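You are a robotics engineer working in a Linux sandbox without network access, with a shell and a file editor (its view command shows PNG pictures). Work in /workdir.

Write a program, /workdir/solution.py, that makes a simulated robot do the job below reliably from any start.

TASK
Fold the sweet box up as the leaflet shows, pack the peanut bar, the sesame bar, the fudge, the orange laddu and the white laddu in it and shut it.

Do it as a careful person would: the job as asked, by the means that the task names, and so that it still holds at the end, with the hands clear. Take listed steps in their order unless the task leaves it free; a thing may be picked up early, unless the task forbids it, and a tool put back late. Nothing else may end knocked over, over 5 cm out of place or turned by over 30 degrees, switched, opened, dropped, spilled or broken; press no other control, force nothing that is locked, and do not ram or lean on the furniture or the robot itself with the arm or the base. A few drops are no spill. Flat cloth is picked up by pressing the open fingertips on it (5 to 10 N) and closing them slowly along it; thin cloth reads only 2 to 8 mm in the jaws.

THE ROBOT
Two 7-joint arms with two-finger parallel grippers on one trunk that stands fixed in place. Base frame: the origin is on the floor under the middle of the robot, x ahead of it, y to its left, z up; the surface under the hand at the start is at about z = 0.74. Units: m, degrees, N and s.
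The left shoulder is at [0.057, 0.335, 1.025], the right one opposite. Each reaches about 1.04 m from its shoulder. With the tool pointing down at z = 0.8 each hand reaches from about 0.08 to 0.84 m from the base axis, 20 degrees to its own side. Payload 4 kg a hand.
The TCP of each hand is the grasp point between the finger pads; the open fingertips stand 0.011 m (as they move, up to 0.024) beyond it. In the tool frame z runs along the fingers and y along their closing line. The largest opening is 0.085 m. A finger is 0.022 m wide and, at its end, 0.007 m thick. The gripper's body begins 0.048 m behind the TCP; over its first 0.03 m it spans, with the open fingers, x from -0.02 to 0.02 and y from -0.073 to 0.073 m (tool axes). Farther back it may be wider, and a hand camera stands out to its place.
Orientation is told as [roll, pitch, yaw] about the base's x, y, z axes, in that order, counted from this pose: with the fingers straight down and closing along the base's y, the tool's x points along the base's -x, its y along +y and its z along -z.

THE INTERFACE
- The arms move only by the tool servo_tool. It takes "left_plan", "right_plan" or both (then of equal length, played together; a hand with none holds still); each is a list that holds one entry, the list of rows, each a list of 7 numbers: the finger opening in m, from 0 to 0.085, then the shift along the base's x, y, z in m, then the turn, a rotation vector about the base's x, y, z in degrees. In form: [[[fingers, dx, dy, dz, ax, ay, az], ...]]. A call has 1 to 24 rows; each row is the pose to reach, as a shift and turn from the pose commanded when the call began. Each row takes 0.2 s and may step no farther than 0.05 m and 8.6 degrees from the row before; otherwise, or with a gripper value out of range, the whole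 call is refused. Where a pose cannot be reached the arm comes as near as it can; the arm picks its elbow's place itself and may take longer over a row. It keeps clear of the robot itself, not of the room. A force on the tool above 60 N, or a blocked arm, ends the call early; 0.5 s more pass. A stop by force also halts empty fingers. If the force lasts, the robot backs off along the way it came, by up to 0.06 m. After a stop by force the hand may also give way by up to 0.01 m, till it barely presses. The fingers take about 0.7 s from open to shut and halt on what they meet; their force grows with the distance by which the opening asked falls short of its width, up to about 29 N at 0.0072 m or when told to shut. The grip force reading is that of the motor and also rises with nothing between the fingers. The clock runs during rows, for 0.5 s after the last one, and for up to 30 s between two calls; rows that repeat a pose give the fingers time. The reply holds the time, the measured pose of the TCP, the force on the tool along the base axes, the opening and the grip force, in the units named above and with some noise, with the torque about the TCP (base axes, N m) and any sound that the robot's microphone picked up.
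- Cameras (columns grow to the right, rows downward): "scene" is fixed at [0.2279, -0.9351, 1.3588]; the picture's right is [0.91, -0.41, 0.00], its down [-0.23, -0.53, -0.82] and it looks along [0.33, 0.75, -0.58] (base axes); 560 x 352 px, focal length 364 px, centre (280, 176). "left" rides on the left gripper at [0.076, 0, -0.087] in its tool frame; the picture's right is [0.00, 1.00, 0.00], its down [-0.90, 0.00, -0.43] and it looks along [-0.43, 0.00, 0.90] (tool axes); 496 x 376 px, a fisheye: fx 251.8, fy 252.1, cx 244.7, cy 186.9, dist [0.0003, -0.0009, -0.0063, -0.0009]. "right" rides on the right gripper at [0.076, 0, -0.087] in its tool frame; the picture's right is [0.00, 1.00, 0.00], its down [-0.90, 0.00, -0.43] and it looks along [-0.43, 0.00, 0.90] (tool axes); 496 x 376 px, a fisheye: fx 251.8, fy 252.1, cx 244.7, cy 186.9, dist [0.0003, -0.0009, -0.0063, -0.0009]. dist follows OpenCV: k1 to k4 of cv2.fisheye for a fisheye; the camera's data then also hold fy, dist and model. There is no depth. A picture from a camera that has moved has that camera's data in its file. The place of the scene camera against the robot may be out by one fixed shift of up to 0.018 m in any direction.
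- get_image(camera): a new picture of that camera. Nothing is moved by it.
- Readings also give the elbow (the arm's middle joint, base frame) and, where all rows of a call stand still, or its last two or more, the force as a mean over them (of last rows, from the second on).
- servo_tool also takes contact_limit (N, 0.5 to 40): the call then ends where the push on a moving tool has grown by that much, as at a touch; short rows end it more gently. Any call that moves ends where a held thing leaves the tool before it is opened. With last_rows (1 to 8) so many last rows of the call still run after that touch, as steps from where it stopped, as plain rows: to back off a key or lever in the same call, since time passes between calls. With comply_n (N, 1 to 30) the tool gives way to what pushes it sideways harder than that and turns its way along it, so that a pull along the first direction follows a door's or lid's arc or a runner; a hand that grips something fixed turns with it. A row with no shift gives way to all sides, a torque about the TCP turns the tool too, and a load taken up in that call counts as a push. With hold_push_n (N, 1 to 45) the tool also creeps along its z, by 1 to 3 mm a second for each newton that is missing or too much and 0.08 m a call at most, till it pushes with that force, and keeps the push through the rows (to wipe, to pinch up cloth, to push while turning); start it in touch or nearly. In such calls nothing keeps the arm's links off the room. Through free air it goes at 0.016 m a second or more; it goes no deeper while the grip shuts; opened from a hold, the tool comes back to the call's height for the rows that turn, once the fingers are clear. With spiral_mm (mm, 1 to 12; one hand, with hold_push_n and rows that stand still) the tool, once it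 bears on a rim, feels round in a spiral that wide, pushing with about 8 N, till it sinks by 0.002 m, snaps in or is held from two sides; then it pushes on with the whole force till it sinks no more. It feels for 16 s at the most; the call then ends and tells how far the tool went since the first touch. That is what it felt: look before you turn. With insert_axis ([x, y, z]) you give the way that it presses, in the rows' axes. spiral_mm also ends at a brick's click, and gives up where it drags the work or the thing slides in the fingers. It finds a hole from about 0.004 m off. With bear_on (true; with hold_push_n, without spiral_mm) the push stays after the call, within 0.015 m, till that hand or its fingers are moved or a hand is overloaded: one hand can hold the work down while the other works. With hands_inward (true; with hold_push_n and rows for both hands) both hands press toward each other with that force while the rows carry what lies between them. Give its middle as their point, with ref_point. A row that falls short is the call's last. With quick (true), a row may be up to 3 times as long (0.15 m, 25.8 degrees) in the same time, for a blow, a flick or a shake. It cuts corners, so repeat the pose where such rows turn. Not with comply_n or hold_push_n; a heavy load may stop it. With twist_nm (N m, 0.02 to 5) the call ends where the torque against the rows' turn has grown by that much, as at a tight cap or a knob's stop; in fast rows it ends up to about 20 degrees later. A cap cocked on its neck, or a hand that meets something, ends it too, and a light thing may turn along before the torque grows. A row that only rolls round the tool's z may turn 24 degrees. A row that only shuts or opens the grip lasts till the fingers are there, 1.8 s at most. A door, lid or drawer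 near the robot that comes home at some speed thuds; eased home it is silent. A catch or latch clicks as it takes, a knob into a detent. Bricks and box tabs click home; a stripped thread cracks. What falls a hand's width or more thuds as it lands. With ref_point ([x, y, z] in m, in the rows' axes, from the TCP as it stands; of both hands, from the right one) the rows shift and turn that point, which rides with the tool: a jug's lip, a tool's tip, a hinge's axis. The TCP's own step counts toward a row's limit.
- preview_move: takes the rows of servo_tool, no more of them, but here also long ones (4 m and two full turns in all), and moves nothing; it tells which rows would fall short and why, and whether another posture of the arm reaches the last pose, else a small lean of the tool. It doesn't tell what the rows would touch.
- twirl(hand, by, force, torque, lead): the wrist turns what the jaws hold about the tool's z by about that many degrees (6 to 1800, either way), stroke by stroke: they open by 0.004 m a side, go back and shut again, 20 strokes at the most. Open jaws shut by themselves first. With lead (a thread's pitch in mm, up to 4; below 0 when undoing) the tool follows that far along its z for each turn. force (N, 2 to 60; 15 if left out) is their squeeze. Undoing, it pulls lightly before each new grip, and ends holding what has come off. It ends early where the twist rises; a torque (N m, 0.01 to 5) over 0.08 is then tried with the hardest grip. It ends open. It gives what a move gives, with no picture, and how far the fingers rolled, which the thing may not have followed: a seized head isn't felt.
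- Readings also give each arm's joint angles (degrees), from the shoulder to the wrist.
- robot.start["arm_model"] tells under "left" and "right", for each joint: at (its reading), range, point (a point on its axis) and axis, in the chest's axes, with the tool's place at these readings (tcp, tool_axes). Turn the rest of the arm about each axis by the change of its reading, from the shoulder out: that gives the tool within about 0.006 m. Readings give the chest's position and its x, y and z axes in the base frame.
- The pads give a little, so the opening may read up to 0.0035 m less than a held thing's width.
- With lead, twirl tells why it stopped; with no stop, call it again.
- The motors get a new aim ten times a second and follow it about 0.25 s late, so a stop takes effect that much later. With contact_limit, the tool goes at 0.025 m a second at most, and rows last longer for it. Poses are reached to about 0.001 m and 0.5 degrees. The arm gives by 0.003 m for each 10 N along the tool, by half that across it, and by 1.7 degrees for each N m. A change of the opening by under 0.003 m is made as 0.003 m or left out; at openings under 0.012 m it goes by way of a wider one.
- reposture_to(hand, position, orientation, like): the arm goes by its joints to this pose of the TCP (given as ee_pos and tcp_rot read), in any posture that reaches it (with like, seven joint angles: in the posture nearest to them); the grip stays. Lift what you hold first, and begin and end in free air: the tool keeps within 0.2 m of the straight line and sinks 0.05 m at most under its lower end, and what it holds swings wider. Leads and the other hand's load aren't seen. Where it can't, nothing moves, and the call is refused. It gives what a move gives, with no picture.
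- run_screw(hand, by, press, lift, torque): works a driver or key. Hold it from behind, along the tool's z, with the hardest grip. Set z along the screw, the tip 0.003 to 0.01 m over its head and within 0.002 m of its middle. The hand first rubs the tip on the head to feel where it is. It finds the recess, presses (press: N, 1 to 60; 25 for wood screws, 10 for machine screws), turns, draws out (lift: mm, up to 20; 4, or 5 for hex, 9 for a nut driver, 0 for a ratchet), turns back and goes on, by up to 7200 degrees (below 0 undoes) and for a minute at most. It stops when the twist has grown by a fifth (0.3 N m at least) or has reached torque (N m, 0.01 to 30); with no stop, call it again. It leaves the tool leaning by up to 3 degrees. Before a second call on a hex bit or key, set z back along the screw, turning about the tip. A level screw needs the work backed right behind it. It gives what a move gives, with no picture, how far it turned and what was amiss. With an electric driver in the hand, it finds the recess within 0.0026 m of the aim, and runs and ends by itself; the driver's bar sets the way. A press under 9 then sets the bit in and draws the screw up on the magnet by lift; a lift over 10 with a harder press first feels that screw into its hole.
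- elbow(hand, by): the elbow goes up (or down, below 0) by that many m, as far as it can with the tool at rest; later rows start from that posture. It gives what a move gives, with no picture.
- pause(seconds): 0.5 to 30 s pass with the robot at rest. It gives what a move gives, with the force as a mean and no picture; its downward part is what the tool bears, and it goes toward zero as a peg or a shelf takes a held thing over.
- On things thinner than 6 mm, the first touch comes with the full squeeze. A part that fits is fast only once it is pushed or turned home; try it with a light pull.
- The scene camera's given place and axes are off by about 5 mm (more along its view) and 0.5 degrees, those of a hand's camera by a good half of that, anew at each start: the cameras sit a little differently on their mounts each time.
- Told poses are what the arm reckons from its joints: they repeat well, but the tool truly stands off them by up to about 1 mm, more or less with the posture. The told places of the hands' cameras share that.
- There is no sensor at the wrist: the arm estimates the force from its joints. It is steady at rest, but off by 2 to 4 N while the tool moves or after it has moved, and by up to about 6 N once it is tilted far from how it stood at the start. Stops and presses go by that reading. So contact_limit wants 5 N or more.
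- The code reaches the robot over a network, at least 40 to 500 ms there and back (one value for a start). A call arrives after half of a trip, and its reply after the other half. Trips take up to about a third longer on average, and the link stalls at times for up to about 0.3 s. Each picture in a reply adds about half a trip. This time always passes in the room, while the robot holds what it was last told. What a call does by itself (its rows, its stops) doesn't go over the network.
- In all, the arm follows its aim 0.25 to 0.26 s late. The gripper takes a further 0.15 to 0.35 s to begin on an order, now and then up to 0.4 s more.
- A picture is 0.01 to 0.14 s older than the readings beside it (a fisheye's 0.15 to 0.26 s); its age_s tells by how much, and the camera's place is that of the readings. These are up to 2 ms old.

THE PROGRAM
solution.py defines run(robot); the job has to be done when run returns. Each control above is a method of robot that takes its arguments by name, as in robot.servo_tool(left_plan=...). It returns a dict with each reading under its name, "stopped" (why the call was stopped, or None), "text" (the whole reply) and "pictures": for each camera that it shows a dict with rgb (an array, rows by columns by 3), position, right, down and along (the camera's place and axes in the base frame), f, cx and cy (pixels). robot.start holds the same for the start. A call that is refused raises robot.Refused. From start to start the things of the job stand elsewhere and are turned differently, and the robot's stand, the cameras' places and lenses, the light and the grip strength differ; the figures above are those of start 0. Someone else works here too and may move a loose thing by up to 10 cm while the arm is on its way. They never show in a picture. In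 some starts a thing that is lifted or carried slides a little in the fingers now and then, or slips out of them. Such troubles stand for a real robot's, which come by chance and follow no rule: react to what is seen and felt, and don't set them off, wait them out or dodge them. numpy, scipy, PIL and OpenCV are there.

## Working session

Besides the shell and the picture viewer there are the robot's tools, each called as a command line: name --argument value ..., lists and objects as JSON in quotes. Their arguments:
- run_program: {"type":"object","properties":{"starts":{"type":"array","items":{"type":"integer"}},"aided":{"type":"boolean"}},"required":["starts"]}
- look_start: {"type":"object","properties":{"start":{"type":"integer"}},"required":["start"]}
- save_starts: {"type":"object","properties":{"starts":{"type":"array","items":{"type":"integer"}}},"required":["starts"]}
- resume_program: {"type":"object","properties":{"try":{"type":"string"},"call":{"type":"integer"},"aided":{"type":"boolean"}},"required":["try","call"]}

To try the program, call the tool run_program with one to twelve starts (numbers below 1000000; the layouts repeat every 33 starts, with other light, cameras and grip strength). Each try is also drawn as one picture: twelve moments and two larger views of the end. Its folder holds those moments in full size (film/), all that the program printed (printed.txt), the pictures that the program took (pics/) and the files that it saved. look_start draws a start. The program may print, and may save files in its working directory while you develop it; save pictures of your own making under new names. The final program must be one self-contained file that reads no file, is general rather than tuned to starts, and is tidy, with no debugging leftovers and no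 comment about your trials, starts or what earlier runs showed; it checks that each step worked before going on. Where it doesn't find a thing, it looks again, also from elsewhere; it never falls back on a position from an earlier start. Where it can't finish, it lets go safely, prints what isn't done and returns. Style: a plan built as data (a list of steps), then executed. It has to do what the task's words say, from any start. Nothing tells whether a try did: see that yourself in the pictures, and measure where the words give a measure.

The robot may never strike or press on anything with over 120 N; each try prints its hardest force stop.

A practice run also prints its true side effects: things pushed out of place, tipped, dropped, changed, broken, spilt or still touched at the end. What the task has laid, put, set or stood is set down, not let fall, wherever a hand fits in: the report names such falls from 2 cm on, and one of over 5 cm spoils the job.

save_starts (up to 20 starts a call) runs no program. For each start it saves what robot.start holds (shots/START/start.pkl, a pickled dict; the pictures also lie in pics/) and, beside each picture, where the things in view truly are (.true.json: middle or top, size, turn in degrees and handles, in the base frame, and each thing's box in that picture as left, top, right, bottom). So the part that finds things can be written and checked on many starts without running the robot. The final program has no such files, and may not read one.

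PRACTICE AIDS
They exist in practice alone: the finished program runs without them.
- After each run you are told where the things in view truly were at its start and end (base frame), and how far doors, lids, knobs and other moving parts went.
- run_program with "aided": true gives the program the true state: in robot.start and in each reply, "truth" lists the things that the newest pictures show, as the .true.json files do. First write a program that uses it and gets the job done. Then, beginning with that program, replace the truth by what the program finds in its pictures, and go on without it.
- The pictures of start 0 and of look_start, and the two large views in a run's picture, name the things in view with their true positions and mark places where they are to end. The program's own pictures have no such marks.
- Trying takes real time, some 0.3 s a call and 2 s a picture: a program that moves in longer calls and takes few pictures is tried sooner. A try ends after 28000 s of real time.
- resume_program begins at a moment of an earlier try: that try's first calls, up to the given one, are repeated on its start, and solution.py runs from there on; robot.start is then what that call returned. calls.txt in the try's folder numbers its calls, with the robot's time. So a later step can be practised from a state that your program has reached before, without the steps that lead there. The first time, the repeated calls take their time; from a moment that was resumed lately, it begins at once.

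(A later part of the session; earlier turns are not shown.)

run_program --starts '[134,135,136,137,138,139,140,141,142,143,144,145]'

```text
start 134: the program ran to its end; ended at 599 s after 383 calls; force stops 0; side effects: none; picture: runs/096_start134/film.png
truly, at the start (base frame, m): sweet box middle [0.699, 0.042, 0.741], turned 146.0 degrees; peanut bar middle [0.701, 0.398, 0.75], turned 28.0 degrees; sweet box inside top [0.698, 0.04, 0.743], turned 146.0 degrees; sesame bar middle [0.572, 0.317, 0.75], turned 32.0 degrees; fudge middle [0.706, 0.286, 0.751], turned 118.0 degrees; orange laddu middle [0.493, -0.027, 0.756], turned 18.0 degrees; white laddu middle [0.469, 0.102, 0.756], turned 9.0 degrees; sweet box right lid wing middle [0.475, -0.1, 0.741], turned to 0.0 degrees (shut 90.0, open 0.0); sweet box right back ear middle [0.534, 0.006, 0.741], turned to 0.0 degrees (shut 90.0, open 0.0); sweet box lid middle [0.565, -0.157, 0.741], turned to 0.0 degrees (shut 90.0, open 0.0); sweet box lid flap middle [0.502, -0.25, 0.741], turned to 0.0 degrees (shut 90.0, open 0.0); sweet box back wall middle [0.631, -0.06, 0.741], turned to -0.0 degrees (shut 90.0, open 0.0); sweet box right side middle [0.602, 0.107, 0.741], turned to 0.0 degrees (shut 90.0, open 0.0); sweet box right front ear middle [0.671, 0.209, 0.741], turned to -0.0 degrees (shut 90.0, open 0.0); sweet box left lid wing middle [0.652, -0.219, 0.741], turned to 0.0 degrees (shut 90.0, open 0.0)
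truly, at the end (base frame, m): sweet box inside top [0.519, -0.156, 0.743], turned 180.0 degrees; sweet box wall top middle [0.519, -0.061, 0.793], turned to 89.1 degrees (shut 90.0, open 0.0); sweet box front wall middle [0.519, -0.057, 0.767], turned to 89.4 degrees (shut 90.0, open 0.0); sweet box inner wall middle [0.519, -0.065, 0.767], turned to 90.1 degrees (shut 90.0, open 0.0); sweet box lid flap middle [0.519, -0.069, 0.769], turned to 86.5 degrees (shut 90.0, open 0.0); sweet box back wall middle [0.519, -0.252, 0.767], turned to 87.6 degrees (shut 90.0, open 0.0); sweet box lid middle [0.519, -0.161, 0.791], turned to 93.2 degrees (shut 90.0, open 0.0); sweet box right lid wing middle [0.432, -0.158, 0.771], turned to 91.7 degrees (shut 90.0, open 0.0); sweet box right side middle [0.427, -0.154, 0.767], turned to 89.4 degrees (shut 90.0, open 0.0); sweet box left lid wing middle [0.606, -0.158, 0.771], turned to 89.0 degrees (shut 90.0, open 0.0); sweet box left side middle [0.611, -0.154, 0.767], turned to 89.4 degrees (shut 90.0, open 0.0)
truly, parts that move: sweet box right lid wing turns from 90 (shut) to 0 (open) degrees: 0 at the start, 0 to 172 on the way, 91.7 at the end; sweet box right back ear turns from 90 (shut) to 0 (open) degrees: 0 at the start, -78.9 to 172 on the way, 89.5 at the end; sweet box lid turns from 90 (shut) to 0 (open) degrees: 0 at the start, -1.5 to 93.2 on the way, 93.2 at the end; sweet box lid flap turns from 90 (shut) to 0 (open) degrees: 0 at the start, 0 to 112.7 on the way, 86.5 at the end; sweet box back wall turns from 90 (shut) to 0 (open) degrees: -0 at the start, -1.1 to 90.5 on the way, 87.6 at the end; sweet box right side turns from 90 (shut) to 0 (open) degrees: 0 at the start, 0 to 161.7 on the way, 89.4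 at the end; sweet box right front ear turns from 90 (shut) to 0 (open) degrees: -0 at the start, -78.9 to 132.3 on the way, 89.6 at the end; sweet box left lid wing turns from 90 (shut) to 0 (open) degrees: 0 at the start, 0 to 172 on the way, 89 at the end
The box is folded, packed and shut.

start 135: the program ran to its end; ended at 715 s after 443 calls; force stops 0; side effects: none; picture: runs/096_start135/film.png
truly, at the start (base frame, m): sweet box middle [0.57, -0.239, 0.741], turned 172.0 degrees; peanut bar middle [0.498, 0.151, 0.75], turned -3.0 degrees; sweet box inside top [0.57, -0.241, 0.743], turned 172.0 degrees; sesame bar middle [0.698, 0.043, 0.75], turned 9.0 degrees; fudge middle [0.813, -0.026, 0.751], turned 92.0 degrees; orange laddu middle [0.601, 0.072, 0.756], turned 17.0 degrees; white laddu middle [0.5, 0.028, 0.756], turned 155.0 degrees; sweet box right side middle [0.454, -0.223, 0.741], turned to 0.0 degrees (shut 90.0, open 0.0); sweet box right front ear middle [0.472, -0.101, 0.741], turned to -0.0 degrees (shut 90.0, open 0.0); sweet box front wall middle [0.588, -0.118, 0.741], turned to -0.0 degrees (shut 90.0, open 0.0); sweet box right back ear middle [0.437, -0.343, 0.741], turned to 0.0 degrees (shut 90.0, open 0.0); sweet box back wall middle [0.552, -0.36, 0.741], turned to -0.0 degrees (shut 90.0, open 0.0); sweet box wall top middle [0.592, -0.09, 0.741], turned to -0.0 degrees (shut 90.0, open 0.0); sweet box inner wall middle [0.596, -0.062, 0.741], turned to 0.0 degrees (shut 90.0, open 0.0); sweet box left side middle [0.686, -0.256, 0.741], turned to 0.0 degrees (shut 90.0, open 0.0); sweet box left front ear middle [0.703, -0.135, 0.741], turned to -0.0 degrees (shut 90.0, open 0.0)
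truly, at the end (base frame, m): sweet box inside top [0.516, -0.158, 0.743], turned -180.0 degrees; sweet box back wall middle [0.517, -0.254, 0.767], turned to 87.6 degrees (shut 90.0, open 0.0); sweet box left back ear middle [0.58, -0.25, 0.767], turned to 89.4 degrees (shut 90.0, open 0.0); sweet box lid middle [0.517, -0.164, 0.791], turned to 93.2 degrees (shut 90.0, open 0.0); sweet box wall top middle [0.516, -0.063, 0.793], turned to 90.4 degrees (shut 90.0, open 0.0); sweet box right lid wing middle [0.429, -0.161, 0.771], turned to 89.7 degrees (shut 90.0, open 0.0); sweet box left lid wing middle [0.604, -0.16, 0.771], turned to 88.8 degrees (shut 90.0, open 0.0); sweet box left side middle [0.608, -0.156, 0.767], turned to 89.4 degrees (shut 90.0, open 0.0); sweet box right side middle [0.425, -0.157, 0.767], turned to 89.4 degrees (shut 90.0, open 0.0); sweet box front wall middle [0.516, -0.06, 0.767], turned to 89.4 degrees (shut 90.0, open 0.0); sweet box lid flap middle [0.516, -0.071, 0.769], turned to 86.5 degrees (shut 90.0, open 0.0); sweet box inner wall middle [0.516, -0.067, 0.767], turned to 88.8 degrees (shut 90.0, open 0.0)
truly, parts that move: sweet box right side turns from 90 (shut) to 0 (open) degrees: 0 at the start, 0 to 161.6 on the way, 89.4 at the end; sweet box right front ear turns from 90 (shut) to 0 (open) degrees: -0 at the start, -78.9 to 132.2 on the way, 89.6 at the end; sweet box front wall turns from 90 (shut) to 0 (open) degrees: -0 at the start, -0 to 91.8 on the way, 89.4 at the end; sweet box right back ear turns from 90 (shut) to 0 (open) degrees: 0 at the start, -78.9 to 172 on the way, 89.4 at the end; sweet box back wall turns from 90 (shut) to 0 (open) degrees: -0 at the start, -0.9 to 90.5 on the way, 87.6 at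 the end; sweet box wall top turns from 90 (shut) to 0 (open) degrees: -0 at the start, -0 to 93 on the way, 90.4 at the end; sweet box inner wall turns from 90 (shut) to 0 (open) degrees: 0 at the start, 0 to 121.9 on the way, 88.8 at the end; sweet box left side turns from 90 (shut) to 0 (open) degrees: 0 at the start, 0 to 160.7 on the way, 89.4 at the end
shut the lid: the lid has come up again
shut the lid: the box isn't where it was
shut the lid: the box isn't where it was
shut the lid: the box isn't where it was
Not done: shut the lid

start 136: the program ran to its end; ended at 616 s after 368 calls; force stops 0; side effects: none; picture: runs/096_start136/film.png
truly, at the start (base frame, m): sweet box middle [0.665, -0.069, 0.741], turned 158.0 degrees; peanut bar middle [0.685, 0.198, 0.75], turned 87.0 degrees; sweet box inside top [0.665, -0.07, 0.743], turned 158.0 degrees; sesame bar middle [0.669, 0.347, 0.75], turned 55.0 degrees; fudge middle [0.535, 0.15, 0.751], turned 1.0 degrees; orange laddu middle [0.59, 0.221, 0.756], turned 112.0 degrees; white laddu middle [0.777, 0.311, 0.756], turned 127.0 degrees; sweet box right back ear middle [0.512, -0.139, 0.741], turned to 0.0 degrees (shut 90.0, open 0.0); sweet box right side middle [0.556, -0.026, 0.741], turned to 0.0 degrees (shut 90.0, open 0.0); sweet box right lid wing middle [0.477, -0.255, 0.741], turned to 0.0 degrees (shut 90.0, open 0.0); sweet box back wall middle [0.621, -0.183, 0.741], turned to -0.0 degrees (shut 90.0, open 0.0); sweet box right front ear middle [0.602, 0.088, 0.741], turned to -0.0 degrees (shut 90.0, open 0.0); sweet box lid middle [0.578, -0.291, 0.741], turned to 0.0 degrees (shut 90.0, open 0.0); sweet box front wall middle [0.71, 0.045, 0.741], turned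 to -0.0 degrees (shut 90.0, open 0.0); sweet box inner wall middle [0.731, 0.098, 0.741], turned to 0.0 degrees (shut 90.0, open 0.0); sweet box wall top middle [0.721, 0.072, 0.741], turned to -0.0 degrees (shut 90.0, open 0.0)
truly, at the end (base frame, m): sweet box inside top [0.567, -0.096, 0.743], turned -180.0 degrees; sweet box wall top middle [0.566, -0.001, 0.793], turned to 87.0 degrees (shut 90.0, open 0.0); sweet box front wall middle [0.566, 0.002, 0.767], turned to 89.4 degrees (shut 90.0, open 0.0); sweet box inner wall middle [0.566, -0.005, 0.768], turned to 92.2 degrees (shut 90.0, open 0.0); sweet box lid flap middle [0.566, -0.009, 0.769], turned to 86.6 degrees (shut 90.0, open 0.0); sweet box back wall middle [0.567, -0.192, 0.767], turned to 87.6 degrees (shut 90.0, open 0.0); sweet box lid middle [0.567, -0.102, 0.791], turned to 93.1 degrees (shut 90.0, open 0.0); sweet box right lid wing middle [0.481, -0.099, 0.771], turned to 94.4 degrees (shut 90.0, open 0.0); sweet box right side middle [0.475, -0.095, 0.767], turned to 89.4 degrees (shut 90.0, open 0.0); sweet box left lid wing middle [0.654, -0.098, 0.771], turned to 89.5 degrees (shut 90.0, open 0.0); sweet box left side middle [0.658, -0.094, 0.767], turned to 89.4 degrees (shut 90.0, open 0.0)
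truly, parts that move: sweet box right back ear turns from 90 (shut) to 0 (open) degrees: 0 at the start, -78.7 to 172 on the way, 89.6 at the end; sweet box right side turns from 90 (shut) to 0 (open) degrees: 0 at the start, 0 to 161.4 on the way, 89.4 at the end; sweet box right lid wing turns from 90 (shut) to 0 (open) degrees: 0 at the start, 0 to 172 on the way, 94.4 at the end; sweet box back wall turns from 90 (shut) to 0 (open) degrees: -0 at the start, -1.1 to 90.5 on the way, 87.6 at the end; sweet box right front ear turns from 90 (shut) to 0 (open) degrees: -0 at the start, -78.7 to 132.8 on the way, 89.6 at the end; sweet box lid turns from 90 (shut) to 0 (open) degrees: 0 at the start, -1.8 to 93.1 on the way, 93.1 at the end; sweet box front wall turns from 90 (shut) to 0 (open) degrees: -0 at the start, -0 to 91.5 on the way, 89.4 at the end; sweet box inner wall turns from 90 (shut) to 0 (open) degrees: 0 at the start, 0 to 119.9 on the way, 92.2 at the end
The box is folded, packed and shut.

start 137: the program ran to its end; ended at 636 s after 400 calls; force stops 0; side effects: none; picture: runs/096_start137/film.png
truly, at the start (base frame, m): sweet box middle [0.588, -0.304, 0.741], turned 170.0 degrees; peanut bar middle [0.503, 0.052, 0.75], turned -34.0 degrees; sweet box inside top [0.588, -0.306, 0.743], turned 170.0 degrees; sesame bar middle [0.746, -0.006, 0.75], turned 2.0 degrees; fudge middle [0.604, -0.009, 0.751], turned 96.0 degrees; orange laddu middle [0.623, 0.128, 0.756], turned 122.0 degrees; white laddu middle [0.846, 0.07, 0.756], turned 83.0 degrees; sweet box right back ear middle [0.452, -0.405, 0.741], turned to 0.0 degrees (shut 90.0, open 0.0); sweet box back wall middle [0.568, -0.425, 0.741], turned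 to -0.0 degrees (shut 90.0, open 0.0); sweet box right side middle [0.472, -0.285, 0.741], turned to 0.0 degrees (shut 90.0, open 0.0); sweet box right lid wing middle [0.442, -0.526, 0.741], turned to 0.0 degrees (shut 90.0, open 0.0); sweet box lid middle [0.548, -0.54, 0.741], turned to 0.0 degrees (shut 90.0, open 0.0); sweet box left back ear middle [0.683, -0.444, 0.741], turned to 0.0 degrees (shut 90.0, open 0.0); sweet box left side middle [0.704, -0.323, 0.741], turned to 0.0 degrees (shut 90.0, open 0.0); sweet box right front ear middle [0.493, -0.164, 0.741], turned to -0.0 degrees (shut 90.0, open 0.0); sweet box front wall middle [0.608, -0.183, 0.741], turned to -0.0 degrees (shut 90.0, open 0.0)
truly, at the end (base frame, m): sweet box inside top [0.52, -0.161, 0.743], turned 179.0 degrees; sweet box wall top middle [0.522, -0.066, 0.793], turned to 88.7 degrees (shut 90.0, open 0.0); sweet box front wall middle [0.522, -0.063, 0.767], turned to 89.4 degrees (shut 90.0, open 0.0); sweet box inner wall middle [0.522, -0.07, 0.768], turned to 90.5 degrees (shut 90.0, open 0.0); sweet box lid flap middle [0.522, -0.074, 0.767], turned to 86.6 degrees (shut 90.0, open 0.0); sweet box back wall middle [0.518, -0.257, 0.767], turned to 88.0 degrees (shut 90.0, open 0.0); sweet box lid middle [0.52, -0.166, 0.791], turned to 93.2 degrees (shut 90.0, open 0.0); sweet box right lid wing middle [0.433, -0.162, 0.77], turned to 90.5 degrees (shut 90.0, open 0.0); sweet box right side middle [0.428, -0.158, 0.767], turned to 89.4 degrees (shut 90.0, open 0.0); sweet box left lid wing middle [0.607, -0.165, 0.77], turned to 89.3 degrees (shut 90.0, open 0.0); sweet box left side middle [0.612, -0.162, 0.767], turned to 89.4 degrees (shut 90.0, open 0.0)
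truly, parts that move: sweet box right back ear turns from 90 (shut) to 0 (open) degrees: 0 at the start, -78.9 to 172 on the way, 89.6 at the end; sweet box back wall turns from 90 (shut) to 0 (open) degrees: -0 at the start, -1.3 to 90.5 on the way, 88 at the end; sweet box right side turns from 90 (shut) to 0 (open) degrees: 0 at the start, 0 to 161.4 on the way, 89.4 at the end; sweet box right lid wing turns from 90 (shut) to 0 (open) degrees: 0 at the start, 0 to 168.4 on the way, 90.5 at the end; sweet box lid turns from 90 (shut) to 0 (open) degrees: 0 at the start, -2.3 to 93.2 on the way, 93.2 at the end; sweet box left back ear turns from 90 (shut) to 0 (open) degrees: 0 at the start, -77.1 to 172 on the way, 89.6 at the end; sweet box left side turns from 90 (shut) to 0 (open) degrees: 0 at the start, 0 to 160.9 on the way, 89.4 at the end; sweet box right front ear turns from 90 (shut) to 0 (open) degrees: -0 at the start, -78.9 to 134.4 on the way, 89.6 at the end
The box is folded, packed and shut.

start 138: the program ran to its end; ended at 774 s after 436 calls; force stops 0; side effects: none; picture: runs/096_start138/film.png
truly, at the start (base frame, m): sweet box middle [0.632, -0.28, 0.741], turned 166.0 degrees; peanut bar middle [0.779, 0.12, 0.75], turned -14.0 degrees; sweet box inside top [0.632, -0.281, 0.743], turned 166.0 degrees; sesame bar middle [0.544, 0.156, 0.75], turned 136.0 degrees; fudge middle [0.58, -0.016, 0.751], turned -50.0 degrees; orange laddu middle [0.454, -0.078, 0.756], turned -30.0 degrees; white laddu middle [0.71, 0.001, 0.756], turned -29.0 degrees; sweet box right side middle [0.518, -0.252, 0.741], turned to 0.0 degrees (shut 90.0, open 0.0); sweet box right front ear middle [0.548, -0.133, 0.741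], turned to -0.0 degrees (shut 90.0, open 0.0); sweet box right back ear middle [0.489, -0.37, 0.741], turned to 0.0 degrees (shut 90.0, open 0.0); sweet box front wall middle [0.661, -0.161, 0.741], turned to -0.0 degrees (shut 90.0, open 0.0); sweet box wall top middle [0.668, -0.133, 0.741], turned to -0.0 degrees (shut 90.0, open 0.0); sweet box inner wall middle [0.675, -0.105, 0.741], turned to 0.0 degrees (shut 90.0, open 0.0); sweet box back wall middle [0.603, -0.398, 0.741], turned to -0.0 degrees (shut 90.0, open 0.0); sweet box left side middle [0.746, -0.308, 0.741], turned to 0.0 degrees (shut 90.0, open 0.0); sweet box left front ear middle [0.775, -0.189, 0.741], turned to -0.0 degrees (shut 90.0, open 0.0)
truly, at the end (base frame, m): sweet box inside top [0.52, -0.145, 0.743], turned -180.0 degrees; sweet box wall top middle [0.519, -0.049, 0.793], turned to 89.1 degrees (shut 90.0, open 0.0); sweet box front wall middle [0.519, -0.046, 0.767], turned to 89.4 degrees (shut 90.0, open 0.0); sweet box inner wall middle [0.519, -0.053, 0.767], turned to 90.1 degrees (shut 90.0, open 0.0); sweet box lid flap middle [0.519, -0.058, 0.768], turned to 86.8 degrees (shut 90.0, open 0.0); sweet box back wall middle [0.521, -0.24, 0.767], turned to 88.0 degrees (shut 90.0, open 0.0); sweet box lid middle [0.52, -0.15, 0.791], turned to 93.0 degrees (shut 90.0, open 0.0); sweet box right lid wing middle [0.434, -0.147, 0.771], turned to 93.6 degrees (shut 90.0, open 0.0); sweet box right side middle [0.428, -0.144, 0.767], turned to 89.4 degrees (shut 90.0, open 0.0); sweet box left lid wing middle [0.607, -0.146, 0.771], turned to 90.5 degrees (shut 90.0, open 0.0); sweet box left side middle [0.612, -0.142, 0.767], turned to 89.4 degrees (shut 90.0, open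 0.0)
truly, parts that move: sweet box right side turns from 90 (shut) to 0 (open) degrees: 0 at the start, 0 to 161.2 on the way, 89.4 at the end; sweet box right front ear turns from 90 (shut) to 0 (open) degrees: -0 at the start, -78.6 to 133.5 on the way, 89.6 at the end; sweet box right back ear turns from 90 (shut) to 0 (open) degrees: 0 at the start, -78.5 to 172 on the way, 89.8 at the end; sweet box front wall turns from 90 (shut) to 0 (open) degrees: -0 at the start, -0 to 91.7 on the way, 89.4 at the end; sweet box wall top turns from 90 (shut) to 0 (open) degrees: -0 at the start, -0 to 91.9 on the way, 89.1 at the end; sweet box inner wall turns from 90 (shut) to 0 (open) degrees: 0 at the start, 0 to 121 on the way, 90.1 at the end; sweet box back wall turns from 90 (shut) to 0 (open) degrees: -0 at the start, -0.8 to 90.5 on the way, 88 at the end; sweet box left side turns from 90 (shut) to 0 (open) degrees: 0 at the start, 0 to 160.7 on the way, 89.4 at the end
The box is folded, packed and shut.

start 139: the program ran to its end; ended at 905 s after 448 calls; force stops 0; side effects: none; picture: runs/096_start139/film.png
truly, at the start (base frame, m): sweet box middle [0.617, -0.252, 0.741], turned 170.0 degrees; peanut bar middle [0.711, 0.009, 0.75], turned 177.0 degrees; sweet box inside top [0.617, -0.253, 0.743], turned 170.0 degrees; sesame bar middle [0.574, 0.138, 0.75], turned 110.0 degrees; fudge middle [0.498, 0.004, 0.751], turned 4.0 degrees; orange laddu middle [0.581, 0.048, 0.756], turned 95.0 degrees; white laddu middle [0.461, 0.141, 0.756], turned -33.0 degrees; sweet box right side middle [0.502, -0.231, 0.741], turned to 0.0 degrees (shut 90.0, open 0.0); sweet box right back ear middle [0.48, -0.351, 0.741], turned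 to 0.0 degrees (shut 90.0, open 0.0); sweet box back wall middle [0.595, -0.372, 0.741], turned to -0.0 degrees (shut 90.0, open 0.0); sweet box right front ear middle [0.524, -0.11, 0.741], turned to -0.0 degrees (shut 90.0, open 0.0); sweet box right lid wing middle [0.469, -0.472, 0.741], turned to 0.0 degrees (shut 90.0, open 0.0); sweet box front wall middle [0.639, -0.131, 0.741], turned to -0.0 degrees (shut 90.0, open 0.0); sweet box wall top middle [0.644, -0.103, 0.741], turned to -0.0 degrees (shut 90.0, open 0.0); sweet box lid middle [0.575, -0.487, 0.741], turned to 0.0 degrees (shut 90.0, open 0.0); sweet box left side middle [0.732, -0.273, 0.741], turned to 0.0 degrees (shut 90.0, open 0.0)
truly, at the end (base frame, m): sweet box inside top [0.52, -0.146, 0.743], turned -180.0 degrees; sweet box wall top middle [0.52, -0.05, 0.793], turned to 89.0 degrees (shut 90.0, open 0.0); sweet box front wall middle [0.52, -0.047, 0.767], turned to 89.4 degrees (shut 90.0, open 0.0); sweet box inner wall middle [0.52, -0.054, 0.768], turned to 90.2 degrees (shut 90.0, open 0.0); sweet box lid flap middle [0.52, -0.058, 0.769], turned to 87.2 degrees (shut 90.0, open 0.0); sweet box back wall middle [0.521, -0.241, 0.767], turned to 88.1 degrees (shut 90.0, open 0.0); sweet box lid middle [0.521, -0.15, 0.791], turned to 92.6 degrees (shut 90.0, open 0.0); sweet box right lid wing middle [0.435, -0.148, 0.771], turned to 94.6 degrees (shut 90.0, open 0.0); sweet box right side middle [0.429, -0.144, 0.767], turned to 89.3 degrees (shut 90.0, open 0.0); sweet box left lid wing middle [0.607, -0.147, 0.771], turned to 91.3 degrees (shut 90.0, open 0.0); sweet box left side middle [0.612, -0.143, 0.767], turned to 89.3 degrees (shut 90.0, open 0.0)
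truly, parts that move: sweet box right side turns from 90 (shut) to 0 (open) degrees: 0 at the start, 0 to 161.4 on the way, 89.3 at the end; sweet box right back ear turns from 90 (shut) to 0 (open) degrees: 0 at the start, -78.9 to 172 on the way, 89.6 at the end; sweet box back wall turns from 90 (shut) to 0 (open) degrees: -0 at the start, -1.2 to 90.5 on the way, 88.1 at the end; sweet box right front ear turns from 90 (shut) to 0 (open) degrees: -0 at the start, -78.9 to 133.8 on the way, 89.6 at the end; sweet box right lid wing turns from 90 (shut) to 0 (open) degrees: 0 at the start, 0 to 172 on the way, 94.6 at the end; sweet box front wall turns from 90 (shut) to 0 (open) degrees: -0 at the start, -0 to 91.8 on the way, 89.4 at the end; sweet box wall top turns from 90 (shut) to 0 (open) degrees: -0 at the start, -0 to 91.6 on the way, 89 at the end; sweet box lid turns from 90 (shut) to 0 (open) degrees: 0 at the start, -1.3 to 92.6 on the way, 92.6 at the end
clear the work place: the fudge hasn't arrived
The box is folded, packed and shut.

start 140: the program ran to its end; ended at 672 s after 404 calls; force stops 0; side effects: none; picture: runs/096_start140/film.png
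truly, at the start (base frame, m): sweet box middle [0.621, -0.279, 0.741], turned -165.0 degrees; peanut bar middle [0.556, 0.202, 0.75], turned -46.0 degrees; sweet box inside top [0.621, -0.281, 0.743], turned -165.0 degrees; sesame bar middle [0.851, 0.179, 0.75], turned -44.0 degrees; fudge middle [0.542, 0.027, 0.751], turned -146.0 degrees; orange laddu middle [0.658, 0.17, 0.756], turned -67.0 degrees; white laddu middle [0.707, 0.003, 0.756], turned -107.0 degrees; sweet box right side middle [0.508, -0.31, 0.741], turned to 0.0 degrees (shut 90.0, open 0.0); sweet box right front ear middle [0.475, -0.192, 0.741], turned to -0.0 degrees (shut 90.0, open 0.0); sweet box front wall middle [0.588, -0.161, 0.741], turned to -0.0 degrees (shut 90.0, open 0.0); sweet box right back ear middle [0.54, -0.428, 0.741], turned to 0.0 degrees (shut 90.0, open 0.0); sweet box wall top middle [0.581, -0.134, 0.741], turned to -0.0 degrees (shut 90.0, open 0.0); sweet box back wall middle [0.653, -0.397, 0.741], turned to -0.0 degrees (shut 90.0, open 0.0); sweet box inner wall middle [0.573, -0.106, 0.741], turned to 0.0 degrees (shut 90.0, open 0.0); sweet box left side middle [0.734, -0.248, 0.741], turned to 0.0 degrees (shut 90.0, open 0.0); sweet box left front ear middle [0.701, -0.13, 0.741], turned to -0.0 degrees (shut 90.0, open 0.0)
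truly, at the end (base frame, m): sweet box inside top [0.567, -0.141, 0.743], turned -180.0 degrees; sweet box wall top middle [0.566, -0.046, 0.793], turned to 88.5 degrees (shut 90.0, open 0.0); sweet box front wall middle [0.566, -0.043, 0.767], turned to 89.4 degrees (shut 90.0, open 0.0); sweet box inner wall middle [0.566, -0.05, 0.768], turned to 90.7 degrees (shut 90.0, open 0.0); sweet box lid flap middle [0.566, -0.054, 0.768], turned to 87.0 degrees (shut 90.0, open 0.0); sweet box back wall middle [0.568, -0.237, 0.767], turned to 88.0 degrees (shut 90.0, open 0.0); sweet box lid middle [0.567, -0.146, 0.791], turned to 92.9 degrees (shut 90.0, open 0.0); sweet box right lid wing middle [0.482, -0.144, 0.771], turned to 94.9 degrees (shut 90.0, open 0.0); sweet box right side middle [0.475, -0.14, 0.767], turned to 89.4 degrees (shut 90.0, open 0.0); sweet box left lid wing middle [0.654, -0.142, 0.771], turned to 89.2 degrees (shut 90.0, open 0.0); sweet box left side middle [0.659, -0.139, 0.767], turned to 89.4 degrees (shut 90.0, open 0.0)
truly, parts that move: sweet box right side turns from 90 (shut) to 0 (open) degrees: 0 at the start, 0 to 161.2 on the way, 89.4 at the end; sweet box right front ear turns from 90 (shut) to 0 (open) degrees: -0 at the start, -78.5 to 132.3 on the way, 89.6 at the end; sweet box front wall turns from 90 (shut) to 0 (open) degrees: -0 at the start, -0 to 91.6 on the way, 89.4 at the end; sweet box right back ear turns from 90 (shut) to 0 (open) degrees: 0 at the start, -78.4 to 172 on the way, 89.5 at the end; sweet box wall top turns from 90 (shut) to 0 (open) degrees: -0 at the start, -0 to 90.7 on the way, 88.5 at the end; sweet box back wall turns from 90 (shut) to 0 (open) degrees: -0 at the start, -1.6 to 90.5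 on the way, 88 at the end; sweet box inner wall turns from 90 (shut) to 0 (open) degrees: 0 at the start, 0 to 116.5 on the way, 90.7 at the end; sweet box left side turns from 90 (shut) to 0 (open) degrees: 0 at the start, 0 to 161 on the way, 89.4 at the end
The box is folded, packed and shut.

start 141: the program ran to its end; ended at 674 s after 374 calls; force stops 0; side effects: none; picture: runs/096_start141/film.png
truly, at the start (base frame, m): sweet box middle [0.543, -0.111, 0.741], turned 157.0 degrees; peanut bar middle [0.653, 0.105, 0.75], turned 82.0 degrees; sweet box inside top [0.542, -0.113, 0.743], turned 157.0 degrees; sesame bar middle [0.664, 0.295, 0.75], turned -155.0 degrees; fudge middle [0.434, 0.195, 0.751], turned -75.0 degrees; orange laddu middle [0.549, 0.164, 0.756], turned 31.0 degrees; white laddu middle [0.552, 0.249, 0.756], turned 147.0 degrees; sweet box back wall middle [0.495, -0.224, 0.741], turned to -0.0 degrees (shut 90.0, open 0.0); sweet box right back ear middle [0.388, -0.177, 0.741], turned to 0.0 degrees (shut 90.0, open 0.0); sweet box left back ear middle [0.603, -0.27, 0.741], turned to 0.0 degrees (shut 90.0, open 0.0); sweet box right side middle [0.435, -0.065, 0.741], turned to 0.0 degrees (shut 90.0, open 0.0); sweet box left side middle [0.651, -0.158, 0.741], turned to 0.0 degrees (shut 90.0, open 0.0); sweet box lid middle [0.449, -0.331, 0.741], turned to 0.0 degrees (shut 90.0, open 0.0); sweet box front wall middle [0.591, 0.001, 0.741], turned to -0.0 degrees (shut 90.0, open 0.0); sweet box right lid wing middle [0.349, -0.292, 0.741], turned to 0.0 degrees (shut 90.0, open 0.0); sweet box left lid wing middle [0.546, -0.377, 0.741], turned to 0.0 degrees (shut 90.0, open 0.0)
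truly, at the end (base frame, m): sweet box inside top [0.471, -0.196, 0.743], turned 180.0 degrees; sweet box wall top middle [0.471, -0.101, 0.792], turned to 91.6 degrees (shut 90.0, open 0.0); sweet box front wall middle [0.471, -0.098, 0.767], turned to 89.4 degrees (shut 90.0, open 0.0); sweet box inner wall middle [0.471, -0.105, 0.767], turned to 87.6 degrees (shut 90.0, open 0.0); sweet box lid flap middle [0.471, -0.109, 0.768], turned to 86.4 degrees (shut 90.0, open 0.0); sweet box back wall middle [0.47, -0.292, 0.767], turned to 87.6 degrees (shut 90.0, open 0.0); sweet box lid middle [0.471, -0.202, 0.791], turned to 93.3 degrees (shut 90.0, open 0.0); sweet box right lid wing middle [0.385, -0.198, 0.771], turned to 94.6 degrees (shut 90.0, open 0.0); sweet box right side middle [0.379, -0.194, 0.767], turned to 89.5 degrees (shut 90.0, open 0.0); sweet box left lid wing middle [0.557, -0.199, 0.771], turned to 91.0 degrees (shut 90.0, open 0.0); sweet box left side middle [0.562, -0.195, 0.767], turned to 89.5 degrees (shut 90.0, open 0.0); leaflet middle [0.843, -0.27, 0.873], turned -95.0 degrees
truly, parts that move: sweet box back wall turns from 90 (shut) to 0 (open) degrees: -0 at the start, -0.9 to 90.5 on the way, 87.6 at the end; sweet box right back ear turns from 90 (shut) to 0 (open) degrees: 0 at the start, -78.8 to 172 on the way, 89.4 at the end; sweet box left back ear turns from 90 (shut) to 0 (open) degrees: 0 at the start, -78.8 to 172 on the way, 89.5 at the end; sweet box right side turns from 90 (shut) to 0 (open) degrees: 0 at the start, 0 to 161.5 on the way, 89.5 at the end; sweet box left side turns from 90 (shut) to 0 (open) degrees: 0 at the start, 0 to 161.3 on the way, 89.5 at the end; sweet box lid turns from 90 (shut) to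 0 (open) degrees: 0 at the start, -1.1 to 93.3 on the way, 93.3 at the end; sweet box front wall turns from 90 (shut) to 0 (open) degrees: -0 at the start, -0 to 91.5 on the way, 89.4 at the end; sweet box right lid wing turns from 90 (shut) to 0 (open) degrees: 0 at the start, 0 to 172 on the way, 94.6 at the end
crease the far wing: the far wing slipped off the finger
The box is folded, packed and shut.

start 142: the program ran to its end; ended at 740 s after 475 calls; force stops 0; side effects: none; picture: runs/096_start142/film.png
truly, at the start (base frame, m): sweet box middle [0.51, -0.29, 0.741], turned 168.0 degrees; peanut bar middle [0.495, 0.019, 0.75], turned 86.0 degrees; sweet box inside top [0.51, -0.292, 0.743], turned 168.0 degrees; sesame bar middle [0.512, 0.112, 0.75], turned -128.0 degrees; fudge middle [0.699, 0.222, 0.751], turned 127.0 degrees; orange laddu middle [0.516, 0.235, 0.756], turned 58.0 degrees; white laddu middle [0.629, 0.105, 0.756], turned 23.0 degrees; sweet box right front ear middle [0.421, -0.146, 0.741], turned to -0.0 degrees (shut 90.0, open 0.0); sweet box front wall middle [0.535, -0.171, 0.741], turned to -0.0 degrees (shut 90.0, open 0.0); sweet box wall top middle [0.541, -0.142, 0.741], turned to -0.0 degrees (shut 90.0, open 0.0); sweet box right side middle [0.395, -0.266, 0.741], turned to -0.0 degrees (shut 90.0, open 0.0); sweet box inner wall middle [0.547, -0.115, 0.741], turned to 0.0 degrees (shut 90.0, open 0.0); sweet box left front ear middle [0.65, -0.195, 0.741], turned to -0.0 degrees (shut 90.0, open 0.0); sweet box right back ear middle [0.37, -0.385, 0.741], turned to 0.0 degrees (shut 90.0, open 0.0); sweet box left side middle [0.625, -0.315, 0.741], turned to 0.0 degrees (shut 90.0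, open 0.0); sweet box back wall middle [0.485, -0.41, 0.741], turned to -0.0 degrees (shut 90.0, open 0.0)
truly, at the end (base frame, m): sweet box inside top [0.469, -0.206, 0.743], turned -180.0 degrees; sweet box wall top middle [0.468, -0.11, 0.792], turned to 91.2 degrees (shut 90.0, open 0.0); sweet box front wall middle [0.468, -0.107, 0.767], turned to 89.4 degrees (shut 90.0, open 0.0); sweet box inner wall middle [0.468, -0.114, 0.767], turned to 88.0 degrees (shut 90.0, open 0.0); sweet box lid flap middle [0.468, -0.119, 0.768], turned to 86.3 degrees (shut 90.0, open 0.0); sweet box back wall middle [0.469, -0.302, 0.767], turned to 87.6 degrees (shut 90.0, open 0.0); sweet box lid middle [0.469, -0.211, 0.791], turned to 93.4 degrees (shut 90.0, open 0.0); sweet box right lid wing middle [0.382, -0.208, 0.771], turned to 89.8 degrees (shut 90.0, open 0.0); sweet box right side middle [0.377, -0.204, 0.767], turned to 89.5 degrees (shut 90.0, open 0.0); sweet box left lid wing middle [0.556, -0.208, 0.771], turned to 88.9 degrees (shut 90.0, open 0.0); sweet box left side middle [0.56, -0.204, 0.767], turned to 89.5 degrees (shut 90.0, open 0.0); leaflet middle [0.835, -0.208, 0.873], turned -91.0 degrees
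truly, parts that move: sweet box right front ear turns from 90 (shut) to 0 (open) degrees: -0 at the start, -78.9 to 133 on the way, 89.6 at the end; sweet box front wall turns from 90 (shut) to 0 (open) degrees: -0 at the start, -0 to 91.8 on the way, 89.4 at the end; sweet box wall top turns from 90 (shut) to 0 (open) degrees: -0 at the start, -0 to 95 on the way, 91.2 at the end; sweet box right side turns from 90 (shut) to 0 (open) degrees: -0 at the start, -0 to 161.6 on the way, 89.5 at the end; sweet box inner wall turns from 90 (shut) to 0 (open) degrees: 0 at the start, 0 to 120.8 on the way, 88 at the end; sweet box left front ear turns from 90 (shut) to 0 (open) degrees: -0 at the start, -77.9 to 134.1 on the way, 89.6 at the end; sweet box right back ear turns from 90 (shut) to 0 (open) degrees: 0 at the start, -78.9 to 172 on the way, 89.4 at the end; sweet box left side turns from 90 (shut) to 0 (open) degrees: 0 at the start, 0 to 161.1 on the way, 89.5 at the end
pack the peanut bar: the peanut bar has slipped out of the fingers
pack the peanut bar: the peanut bar has slipped out of the fingers
The box is folded, packed and shut.

start 143: the program ran to its end; ended at 776 s after 441 calls; force stops 0; side effects: none; picture: runs/096_start143/film.png
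truly, at the start (base frame, m): sweet box middle [0.61, -0.193, 0.741], turned 147.0 degrees; peanut bar middle [0.835, 0.095, 0.75], turned 15.0 degrees; sweet box inside top [0.609, -0.194, 0.743], turned 147.0 degrees; sesame bar middle [0.545, 0.177, 0.75], turned -168.0 degrees; fudge middle [0.545, 0.054, 0.751], turned -153.0 degrees; orange laddu middle [0.63, 0.093, 0.756], turned -47.0 degrees; white laddu middle [0.724, 0.192, 0.756], turned 73.0 degrees; sweet box right back ear middle [0.446, -0.231, 0.741], turned to 0.0 degrees (shut 90.0, open 0.0); sweet box back wall middle [0.544, -0.295, 0.741], turned to -0.0 degrees (shut 90.0, open 0.0); sweet box right side middle [0.512, -0.129, 0.741], turned to 0.0 degrees (shut 90.0, open 0.0); sweet box right lid wing middle [0.388, -0.338, 0.741], turned to 0.0 degrees (shut 90.0, open 0.0); sweet box lid middle [0.48, -0.393, 0.741], turned to 0.0 degrees (shut 90.0, open 0.0); sweet box left back ear middle [0.642, -0.359, 0.741], turned to 0.0 degrees (shut 90.0, open 0.0); sweet box right front ear middle [0.579, -0.026, 0.741], turned to -0.0 degrees (shut 90.0, open 0.0); sweet box left lid wing middle [0.568, -0.455, 0.741], turned to 0.0 degrees (shut 90.0, open 0.0); sweet box left side middle [0.709, -0.257, 0.741], turned to 0.0 degrees (shut 90.0, open 0.0)
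truly, at the end (base frame, m): sweet box inside top [0.522, -0.15, 0.743], turned 179.0 degrees; sweet box wall top middle [0.523, -0.054, 0.793], turned to 89.3 degrees (shut 90.0, open 0.0); sweet box front wall middle [0.523, -0.051, 0.767], turned to 89.4 degrees (shut 90.0, open 0.0); sweet box inner wall middle [0.522, -0.058, 0.767], turned to 89.9 degrees (shut 90.0, open 0.0); sweet box lid flap middle [0.522, -0.063, 0.768], turned to 86.2 degrees (shut 90.0, open 0.0); sweet box back wall middle [0.521, -0.246, 0.767], turned to 87.6 degrees (shut 90.0, open 0.0); sweet box lid middle [0.522, -0.155, 0.791], turned to 93.5 degrees (shut 90.0, open 0.0); sweet box right lid wing middle [0.435, -0.151, 0.771], turned to 90.7 degrees (shut 90.0, open 0.0); sweet box right side middle [0.43, -0.147, 0.767], turned to 89.4 degrees (shut 90.0, open 0.0); sweet box left lid wing middle [0.609, -0.153, 0.771], turned to 89.5 degrees (shut 90.0, open 0.0); sweet box left side middle [0.613, -0.149, 0.767], turned to 89.4 degrees (shut 90.0, open 0.0)
truly, parts that move: sweet box right back ear turns from 90 (shut) to 0 (open) degrees: 0 at the start, -78.9 to 172 on the way, 89.4 at the end; sweet box back wall turns from 90 (shut) to 0 (open) degrees: -0 at the start, -1 to 90.5 on the way, 87.6 at the end; sweet box right side turns from 90 (shut) to 0 (open) degrees: 0 at the start, 0 to 161.5 on the way, 89.4 at the end; sweet box right lid wing turns from 90 (shut) to 0 (open) degrees: 0 at the start, 0 to 168.7 on the way, 90.7 at the end; sweet box lid turns from 90 (shut) to 0 (open) degrees: 0 at the start, -1.1 to 93.5 on the way, 93.5 at the end; sweet box left back ear turns from 90 (shut) to 0 (open) degrees: 0 at the start, -72.5 to 172 on the way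, 89.4 at the end; sweet box right front ear turns from 90 (shut) to 0 (open) degrees: -0 at the start, -78.9 to 135.2 on the way, 89.6 at the end; sweet box left lid wing turns from 90 (shut) to 0 (open) degrees: 0 at the start, 0 to 172 on the way, 89.5 at the end
shut the lid: the lid has come up again
shut the lid: the box isn't where it was
shut the lid: the box isn't where it was
The box is folded, packed and shut.

start 144: the program ran to its end; ended at 751 s after 389 calls; force stops 0; side effects: none; picture: runs/096_start144/film.png
truly, at the start (base frame, m): sweet box middle [0.61, -0.121, 0.741], turned -166.0 degrees; peanut bar middle [0.764, 0.16, 0.75], turned 173.0 degrees; sweet box inside top [0.61, -0.123, 0.743], turned -166.0 degrees; sesame bar middle [0.612, 0.336, 0.75], turned 102.0 degrees; fudge middle [0.662, 0.15, 0.751], turned 88.0 degrees; orange laddu middle [0.57, 0.168, 0.756], turned -120.0 degrees; white laddu middle [0.795, 0.31, 0.756], turned -38.0 degrees; sweet box right side middle [0.496, -0.15, 0.741], turned to 0.0 degrees (shut 90.0, open 0.0); sweet box right front ear middle [0.466, -0.031, 0.741], turned to -0.0 degrees (shut 90.0, open 0.0); sweet box front wall middle [0.579, -0.002, 0.741], turned to -0.0 degrees (shut 90.0, open 0.0); sweet box wall top middle [0.572, 0.025, 0.741], turned to -0.0 degrees (shut 90.0, open 0.0); sweet box inner wall middle [0.565, 0.053, 0.741], turned to 0.0 degrees (shut 90.0, open 0.0); sweet box right back ear middle [0.526, -0.268, 0.741], turned to 0.0 degrees (shut 90.0, open 0.0); sweet box back wall middle [0.64, -0.239, 0.741], turned to -0.0 degrees (shut 90.0, open 0.0); sweet box left side middle [0.723, -0.092, 0.741], turned to 0.0 degrees (shut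 90.0, open 0.0); sweet box left front ear middle [0.693, 0.027, 0.741], turned to -0.0 degrees (shut 90.0, open 0.0)
truly, at the end (base frame, m): sweet box inside top [0.564, -0.097, 0.743], turned 180.0 degrees; sweet box wall top middle [0.564, -0.002, 0.793], turned to 89.5 degrees (shut 90.0, open 0.0); sweet box front wall middle [0.564, 0.002, 0.767], turned to 89.4 degrees (shut 90.0, open 0.0); sweet box inner wall middle [0.564, -0.006, 0.767], turned to 89.7 degrees (shut 90.0, open 0.0); sweet box lid flap middle [0.564, -0.01, 0.768], turned to 86.9 degrees (shut 90.0, open 0.0); sweet box back wall middle [0.564, -0.193, 0.767], turned to 88.0 degrees (shut 90.0, open 0.0); sweet box lid middle [0.564, -0.102, 0.791], turned to 93.0 degrees (shut 90.0, open 0.0); sweet box right lid wing middle [0.479, -0.099, 0.771], turned to 96.7 degrees (shut 90.0, open 0.0); sweet box right side middle [0.472, -0.095, 0.767], turned to 89.4 degrees (shut 90.0, open 0.0); sweet box left lid wing middle [0.651, -0.099, 0.771], turned to 90.7 degrees (shut 90.0, open 0.0); sweet box left side middle [0.656, -0.096, 0.767], turned to 89.4 degrees (shut 90.0, open 0.0); leaflet middle [0.923, -0.04, 0.873], turned -95.0 degrees
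truly, parts that move: sweet box right side turns from 90 (shut) to 0 (open) degrees: 0 at the start, 0 to 161.4 on the way, 89.4 at the end; sweet box right front ear turns from 90 (shut) to 0 (open) degrees: -0 at the start, -78.9 to 133.4 on the way, 89.6 at the end; sweet box front wall turns from 90 (shut) to 0 (open) degrees: -0 at the start, -0 to 91.5 on the way, 89.4 at the end; sweet box wall top turns from 90 (shut) to 0 (open) degrees: -0 at the start, -0 to 91.1 on the way, 89.5 at the end; sweet box inner wall turns from 90 (shut) to 0 (open) degrees: 0 at the start, 0 to 109.7 on the way, 89.7 at the end; sweet box right back ear turns from 90 (shut) to 0 (open) degrees: 0 at the start, -78.9 to 172 on the way, 90.5 at the end; sweet box back wall turns from 90 (shut) to 0 (open) degrees: -0 at the start, -1.1 to 90.5 on the way, 88 at the end; sweet box left side turns from 90 (shut) to 0 (open) degrees: 0 at the start, 0 to 160.9 on the way, 89.4 at the end
pack the fudge: the fudge has been moved
The box is folded, packed and shut.

start 145: the program ran to its end; ended at 715 s after 401 calls; force stops 0; side effects: none; picture: runs/096_start145/film.png
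truly, at the start (base frame, m): sweet box middle [0.7, -0.206, 0.741], turned 159.0 degrees; peanut bar middle [0.737, 0.055, 0.75], turned 90.0 degrees; sweet box inside top [0.7, -0.207, 0.743], turned 159.0 degrees; sesame bar middle [0.658, 0.149, 0.75], turned -75.0 degrees; fudge middle [0.598, 0.008, 0.751], turned -83.0 degrees; orange laddu middle [0.742, 0.242, 0.756], turned -30.0 degrees; white laddu middle [0.516, -0.055, 0.756], turned 72.0 degrees; sweet box right back ear middle [0.548, -0.279, 0.741], turned to 0.0 degrees (shut 90.0, open 0.0); sweet box right side middle [0.59, -0.165, 0.741], turned to 0.0 degrees (shut 90.0, open 0.0); sweet box right lid wing middle [0.515, -0.396, 0.741], turned to 0.0 degrees (shut 90.0, open 0.0); sweet box back wall middle [0.657, -0.32, 0.741], turned to -0.0 degrees (shut 90.0, open 0.0); sweet box right front ear middle [0.634, -0.05, 0.741], turned to -0.0 degrees (shut 90.0, open 0.0); sweet box lid middle [0.616, -0.43, 0.741], turned to 0.0 degrees (shut 90.0, open 0.0); sweet box front wall middle [0.743, -0.091, 0.741], turned to -0.0 degrees (shut 90.0, open 0.0); sweet box wall top middle [0.753, -0.064, 0.741], turned to -0.0 degrees (shut 90.0, open 0.0); sweet box left back ear middle [0.767, -0.361, 0.741], turned to 0.0 degrees (shut 90.0, open 0.0)
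truly, at the end (base frame, m): sweet box inside top [0.57, -0.099, 0.743], turned 180.0 degrees; sweet box wall top middle [0.57, -0.004, 0.793], turned to 88.1 degrees (shut 90.0, open 0.0); sweet box front wall middle [0.57, 0.0, 0.767], turned to 89.4 degrees (shut 90.0, open 0.0); sweet box inner wall middle [0.57, -0.007, 0.768], turned to 91.1 degrees (shut 90.0, open 0.0); sweet box lid flap middle [0.57, -0.012, 0.768], turned to 86.4 degrees (shut 90.0, open 0.0); sweet box back wall middle [0.569, -0.195, 0.767], turned to 87.6 degrees (shut 90.0, open 0.0); sweet box lid middle [0.57, -0.104, 0.791], turned to 93.3 degrees (shut 90.0, open 0.0); sweet box right side middle [0.478, -0.097, 0.767], turned to 89.4 degrees (shut 90.0, open 0.0); sweet box left lid wing middle [0.657, -0.102, 0.771], turned to 90.2 degrees (shut 90.0, open 0.0); sweet box left side middle [0.661, -0.098, 0.767], turned to 89.4 degrees (shut 90.0, open 0.0)
truly, parts that move: sweet box right back ear turns from 90 (shut) to 0 (open) degrees: 0 at the start, -78.9 to 172 on the way, 89.6 at the end; sweet box right side turns from 90 (shut) to 0 (open) degrees: 0 at the start, 0 to 161.4 on the way, 89.4 at the end; sweet box right lid wing turns from 90 (shut) to 0 (open) degrees: 0 at the start, 0 to 172 on the way, 94.5 at the end; sweet box back wall turns from 90 (shut) to 0 (open) degrees: -0 at the start, -1.1 to 90.5 on the way, 87.6 at the end; sweet box right front ear turns from 90 (shut) to 0 (open) degrees: -0 at the start, -78.9 to 134.4 on the way, 89.6 at the end; sweet box lid turns from 90 (shut) to 0 (open) degrees: 0 at the start, -1.9 to 93.3 on the way, 93.3 at the end; sweet box front wall turns from 90 (shut) to 0 (open) degrees: -0 at the start, -0 to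 92 on the way, 89.4 at the end; sweet box wall top turns from 90 (shut) to 0 (open) degrees: -0 at the start, -0 to 90.9 on the way, 88.1 at the end
The box is folded, packed and shut.
```

```bash
cd /workdir; cat trays.py; python3 trays.py 096; grep -n "def gape" -B40 -A75 src/e_job.py | sed -n 20,130p
```

```text
import sys,glob,cv2,numpy as np
run=sys.argv[1]; over=dict(a.split('=') for a in sys.argv[2:])
for name,k in (('tray',-8),('end',-2)):
    ims=[]
    for d in sorted(glob.glob(f'runs/{run}_start*')):
        s=d.split('start')[1]; p=sorted(glob.glob(d+'/pics/*.png'))
        f=p[k] if not (name=='tray' and s in over) else f'{d}/pics/{over[s]}_left.png'
        im=cv2.resize(cv2.imread(f),None,fx=.8,fy=.8,interpolation=cv2.INTER_AREA)
        cv2.putText(im,s,(5,22),0,.7,(255,255,255),2); ims.append(im)
    while len(ims)%4: ims.append(ims[0]*0)
    cv2.imwrite(f'tmp/{name}.png',np.vstack([np.hstack(ims[i:i+4]) for i in range(0,len(ims),4)]))
305-        require(self.lid_slope() < 6, "the lid doesn't rest on the table")
306-
307-    def lift_lid(self):
308-        """Takes the flap and swings the back wall upright again, so that the lid stays off the table."""
309-        self.hold(LEFT_IN_TRAY, right=on_flap(0, 55, -60, 45))
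310-        self.look(*HANDS, unknown={"back wall": (0, 45), "flap": (15, 90)})
311-        back, flap = max(self.box.angle["back wall"], 0), self.box.angle["flap"] + 6
312-        self.go(25, right=[on_flap(back, flap, depth, 40) for depth in (-30, 17)] + [on_flap(back, flap, 18, 0)] * 3)
313-        require(1.5 < self.tip("right")[6] < 6, "the flap isn't between the fingers")
314-        self.go(25, right=[on_flap(a, np.interp(a, (0, 90), (flap, 42)), 18, 0) for a in sweep(back, 96, 6)])
315-        self.go(25, right=[on_flap(a, 45, 18, 0) for a in sweep(90, 42, 6)])
316-        self.go(right=[on_flap(42, 45, 18, 45)] * 4 + [on_flap(42, 45, -30, 45)] * 2)
317-        self.box.angle["back wall"] = 24.0
318-        self.look(*HANDS, unknown={"back wall": (0, 60), "lid": (-12, 30), "flap": (15, 90)})
319-        require(self.lid_slope() > 15, "the back wall has sunk back to the table")
320-
321-    def lid_slope(self):
322-        """How steeply the open lid's end stands over the back wall's foot."""
323-        y, z = along_lid(self.box.angle["back wall"], self.box.angle["lid"], LID_LENGTH)
324-        return np.degrees(np.arctan2(z, -WALL_Y - y))
325-
326:    def gape(self):
327-        return 180 - self.box.angle["back wall"] - self.box.angle["lid"]
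328-
329-    def swing_lid(self):
330-        """Swings the open lid over, until the right hand holds it astride with the back wall."""
331-        slope = self.lid_slope()
332-        under = behind_lid(slope, 0, 165, 60, gap=16)
333-        self.go(right=[shifted(under, y=-70, z=20), under])
334-        self.box.angle.update({"back wall": 90.0, "lid": 43.0})
335-        rising = [behind_lid(a, 0, np.interp(a, (40, 90), (165, 140)), np.interp(a, (40, 90), (60, 55)),
336-                             gap=np.interp(a, (slope, slope + 20), (10, 0))) for a in sweep(slope, 90, 6)]
337-        self.go(25, right=rising + [behind_lid(90, a, 140, 55) for a in (8, 16, 24, 30)])
338-        self.go(12, right=[behind_lid(90, 30 + 10 * k, 140 - 55 * k, 55, min(1, 1.5 * k) * OPEN)
339-                           for k in sweep(0.1, 1, 0.1)] + [astride_lid(45)] * 2)
340-        self.look("left")
341-        require(self.feel_along("right", [astride_lid(gape) for gape in sweep(45, 24, 5)], 18),
342-                "a wing has caught on the tray")
343-
344-    def tuck_flap(self):
345-        """Bends the flap in with the left fingers as a fence while the lid comes down. Returns whether it is inside."""
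346-        self.go(10, right=[astride_lid(24)])
347-        self.go(left=[pose(0, 160, 70, 90, (0, 40), 40), before_flap(160, 105), before_flap(135, 105)])
348-        self.box.angle.update({"back wall": 90.0, "lid": 65.0})
349-        self.look("left", unknown={"lid": (45, 90), "flap": (15, 90)})
350-        self.go(8, left=[before_flap(116, 103), before_flap(103, 88), before_flap(91, 74, 5)])
351-        self.go(6, left=[before_flap(84, 58.5, 12)], right=[astride_lid(19)])
352-        self.go(6, right=[astride_lid(gape) for gape in (15, 12, 9)])
353-        self.go(10, left=[before_flap(115, 59, 12), before_flap(125, 105), before_flap(125, 105)])
354-        self.box.angle.update({"lid": 82.0, "flap": 95.0})
355-        self.look("left", unknown={"lid": (60, 93), "flap": (15, 99)})
356-        return self.box.angle["flap"] > 67 and self.gape() < 13
357-
358-    def shut_lid(self):
359-        """Brings the lid over against the left hand as a stop, tucks the flap in and presses it home."""
360-        stop = self.eased("left", pose(0, 107, 38, 90, (0, 45), 60), 13)
361-        self.over(200, left=shifted(stop, y=40, z=120), right=pose(0, -420, 200, -180, (0, -25)))
362-        self.go(left=[shifted(stop, y=25, z=40)])
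363-        self.look(*HANDS)
364-        self.go(left=[shifted(stop, y=10), stop])
365-        if self.gape() > 45:
366-            self.swing_lid()
367-        else:
368-            self.go(25, right=[shifted(astride_lid(45), y=-50, z=45), astride_lid(45)])
369-        require(any(self.tuck_flap() for _ in range(3)), "the flap isn't inside")
370-        self.go(left=[before_flap(73, 100, 6)], right=[astride_lid(7)])
371-        require(self.feel_along("left", [before_flap(73, 52, 6)], 14), "the lid doesn't go down")
372-        self.go(20, left=[before_flap(73, 100, 6)], right=[shifted(astride_lid(7), y=-30, z=45)])
373-        self.over(left=eye_over(0, 130, 250, 180), right=eye_over(30, -190, 250, -180, 12))
374-        self.box.angle.update({"lid": 90.0, "flap": 90.0})
375-        self.look(*HANDS, unknown={"lid": (45, 93)})
376-        require(self.gape() < 4, "the lid has come up again")
377-
378-
```

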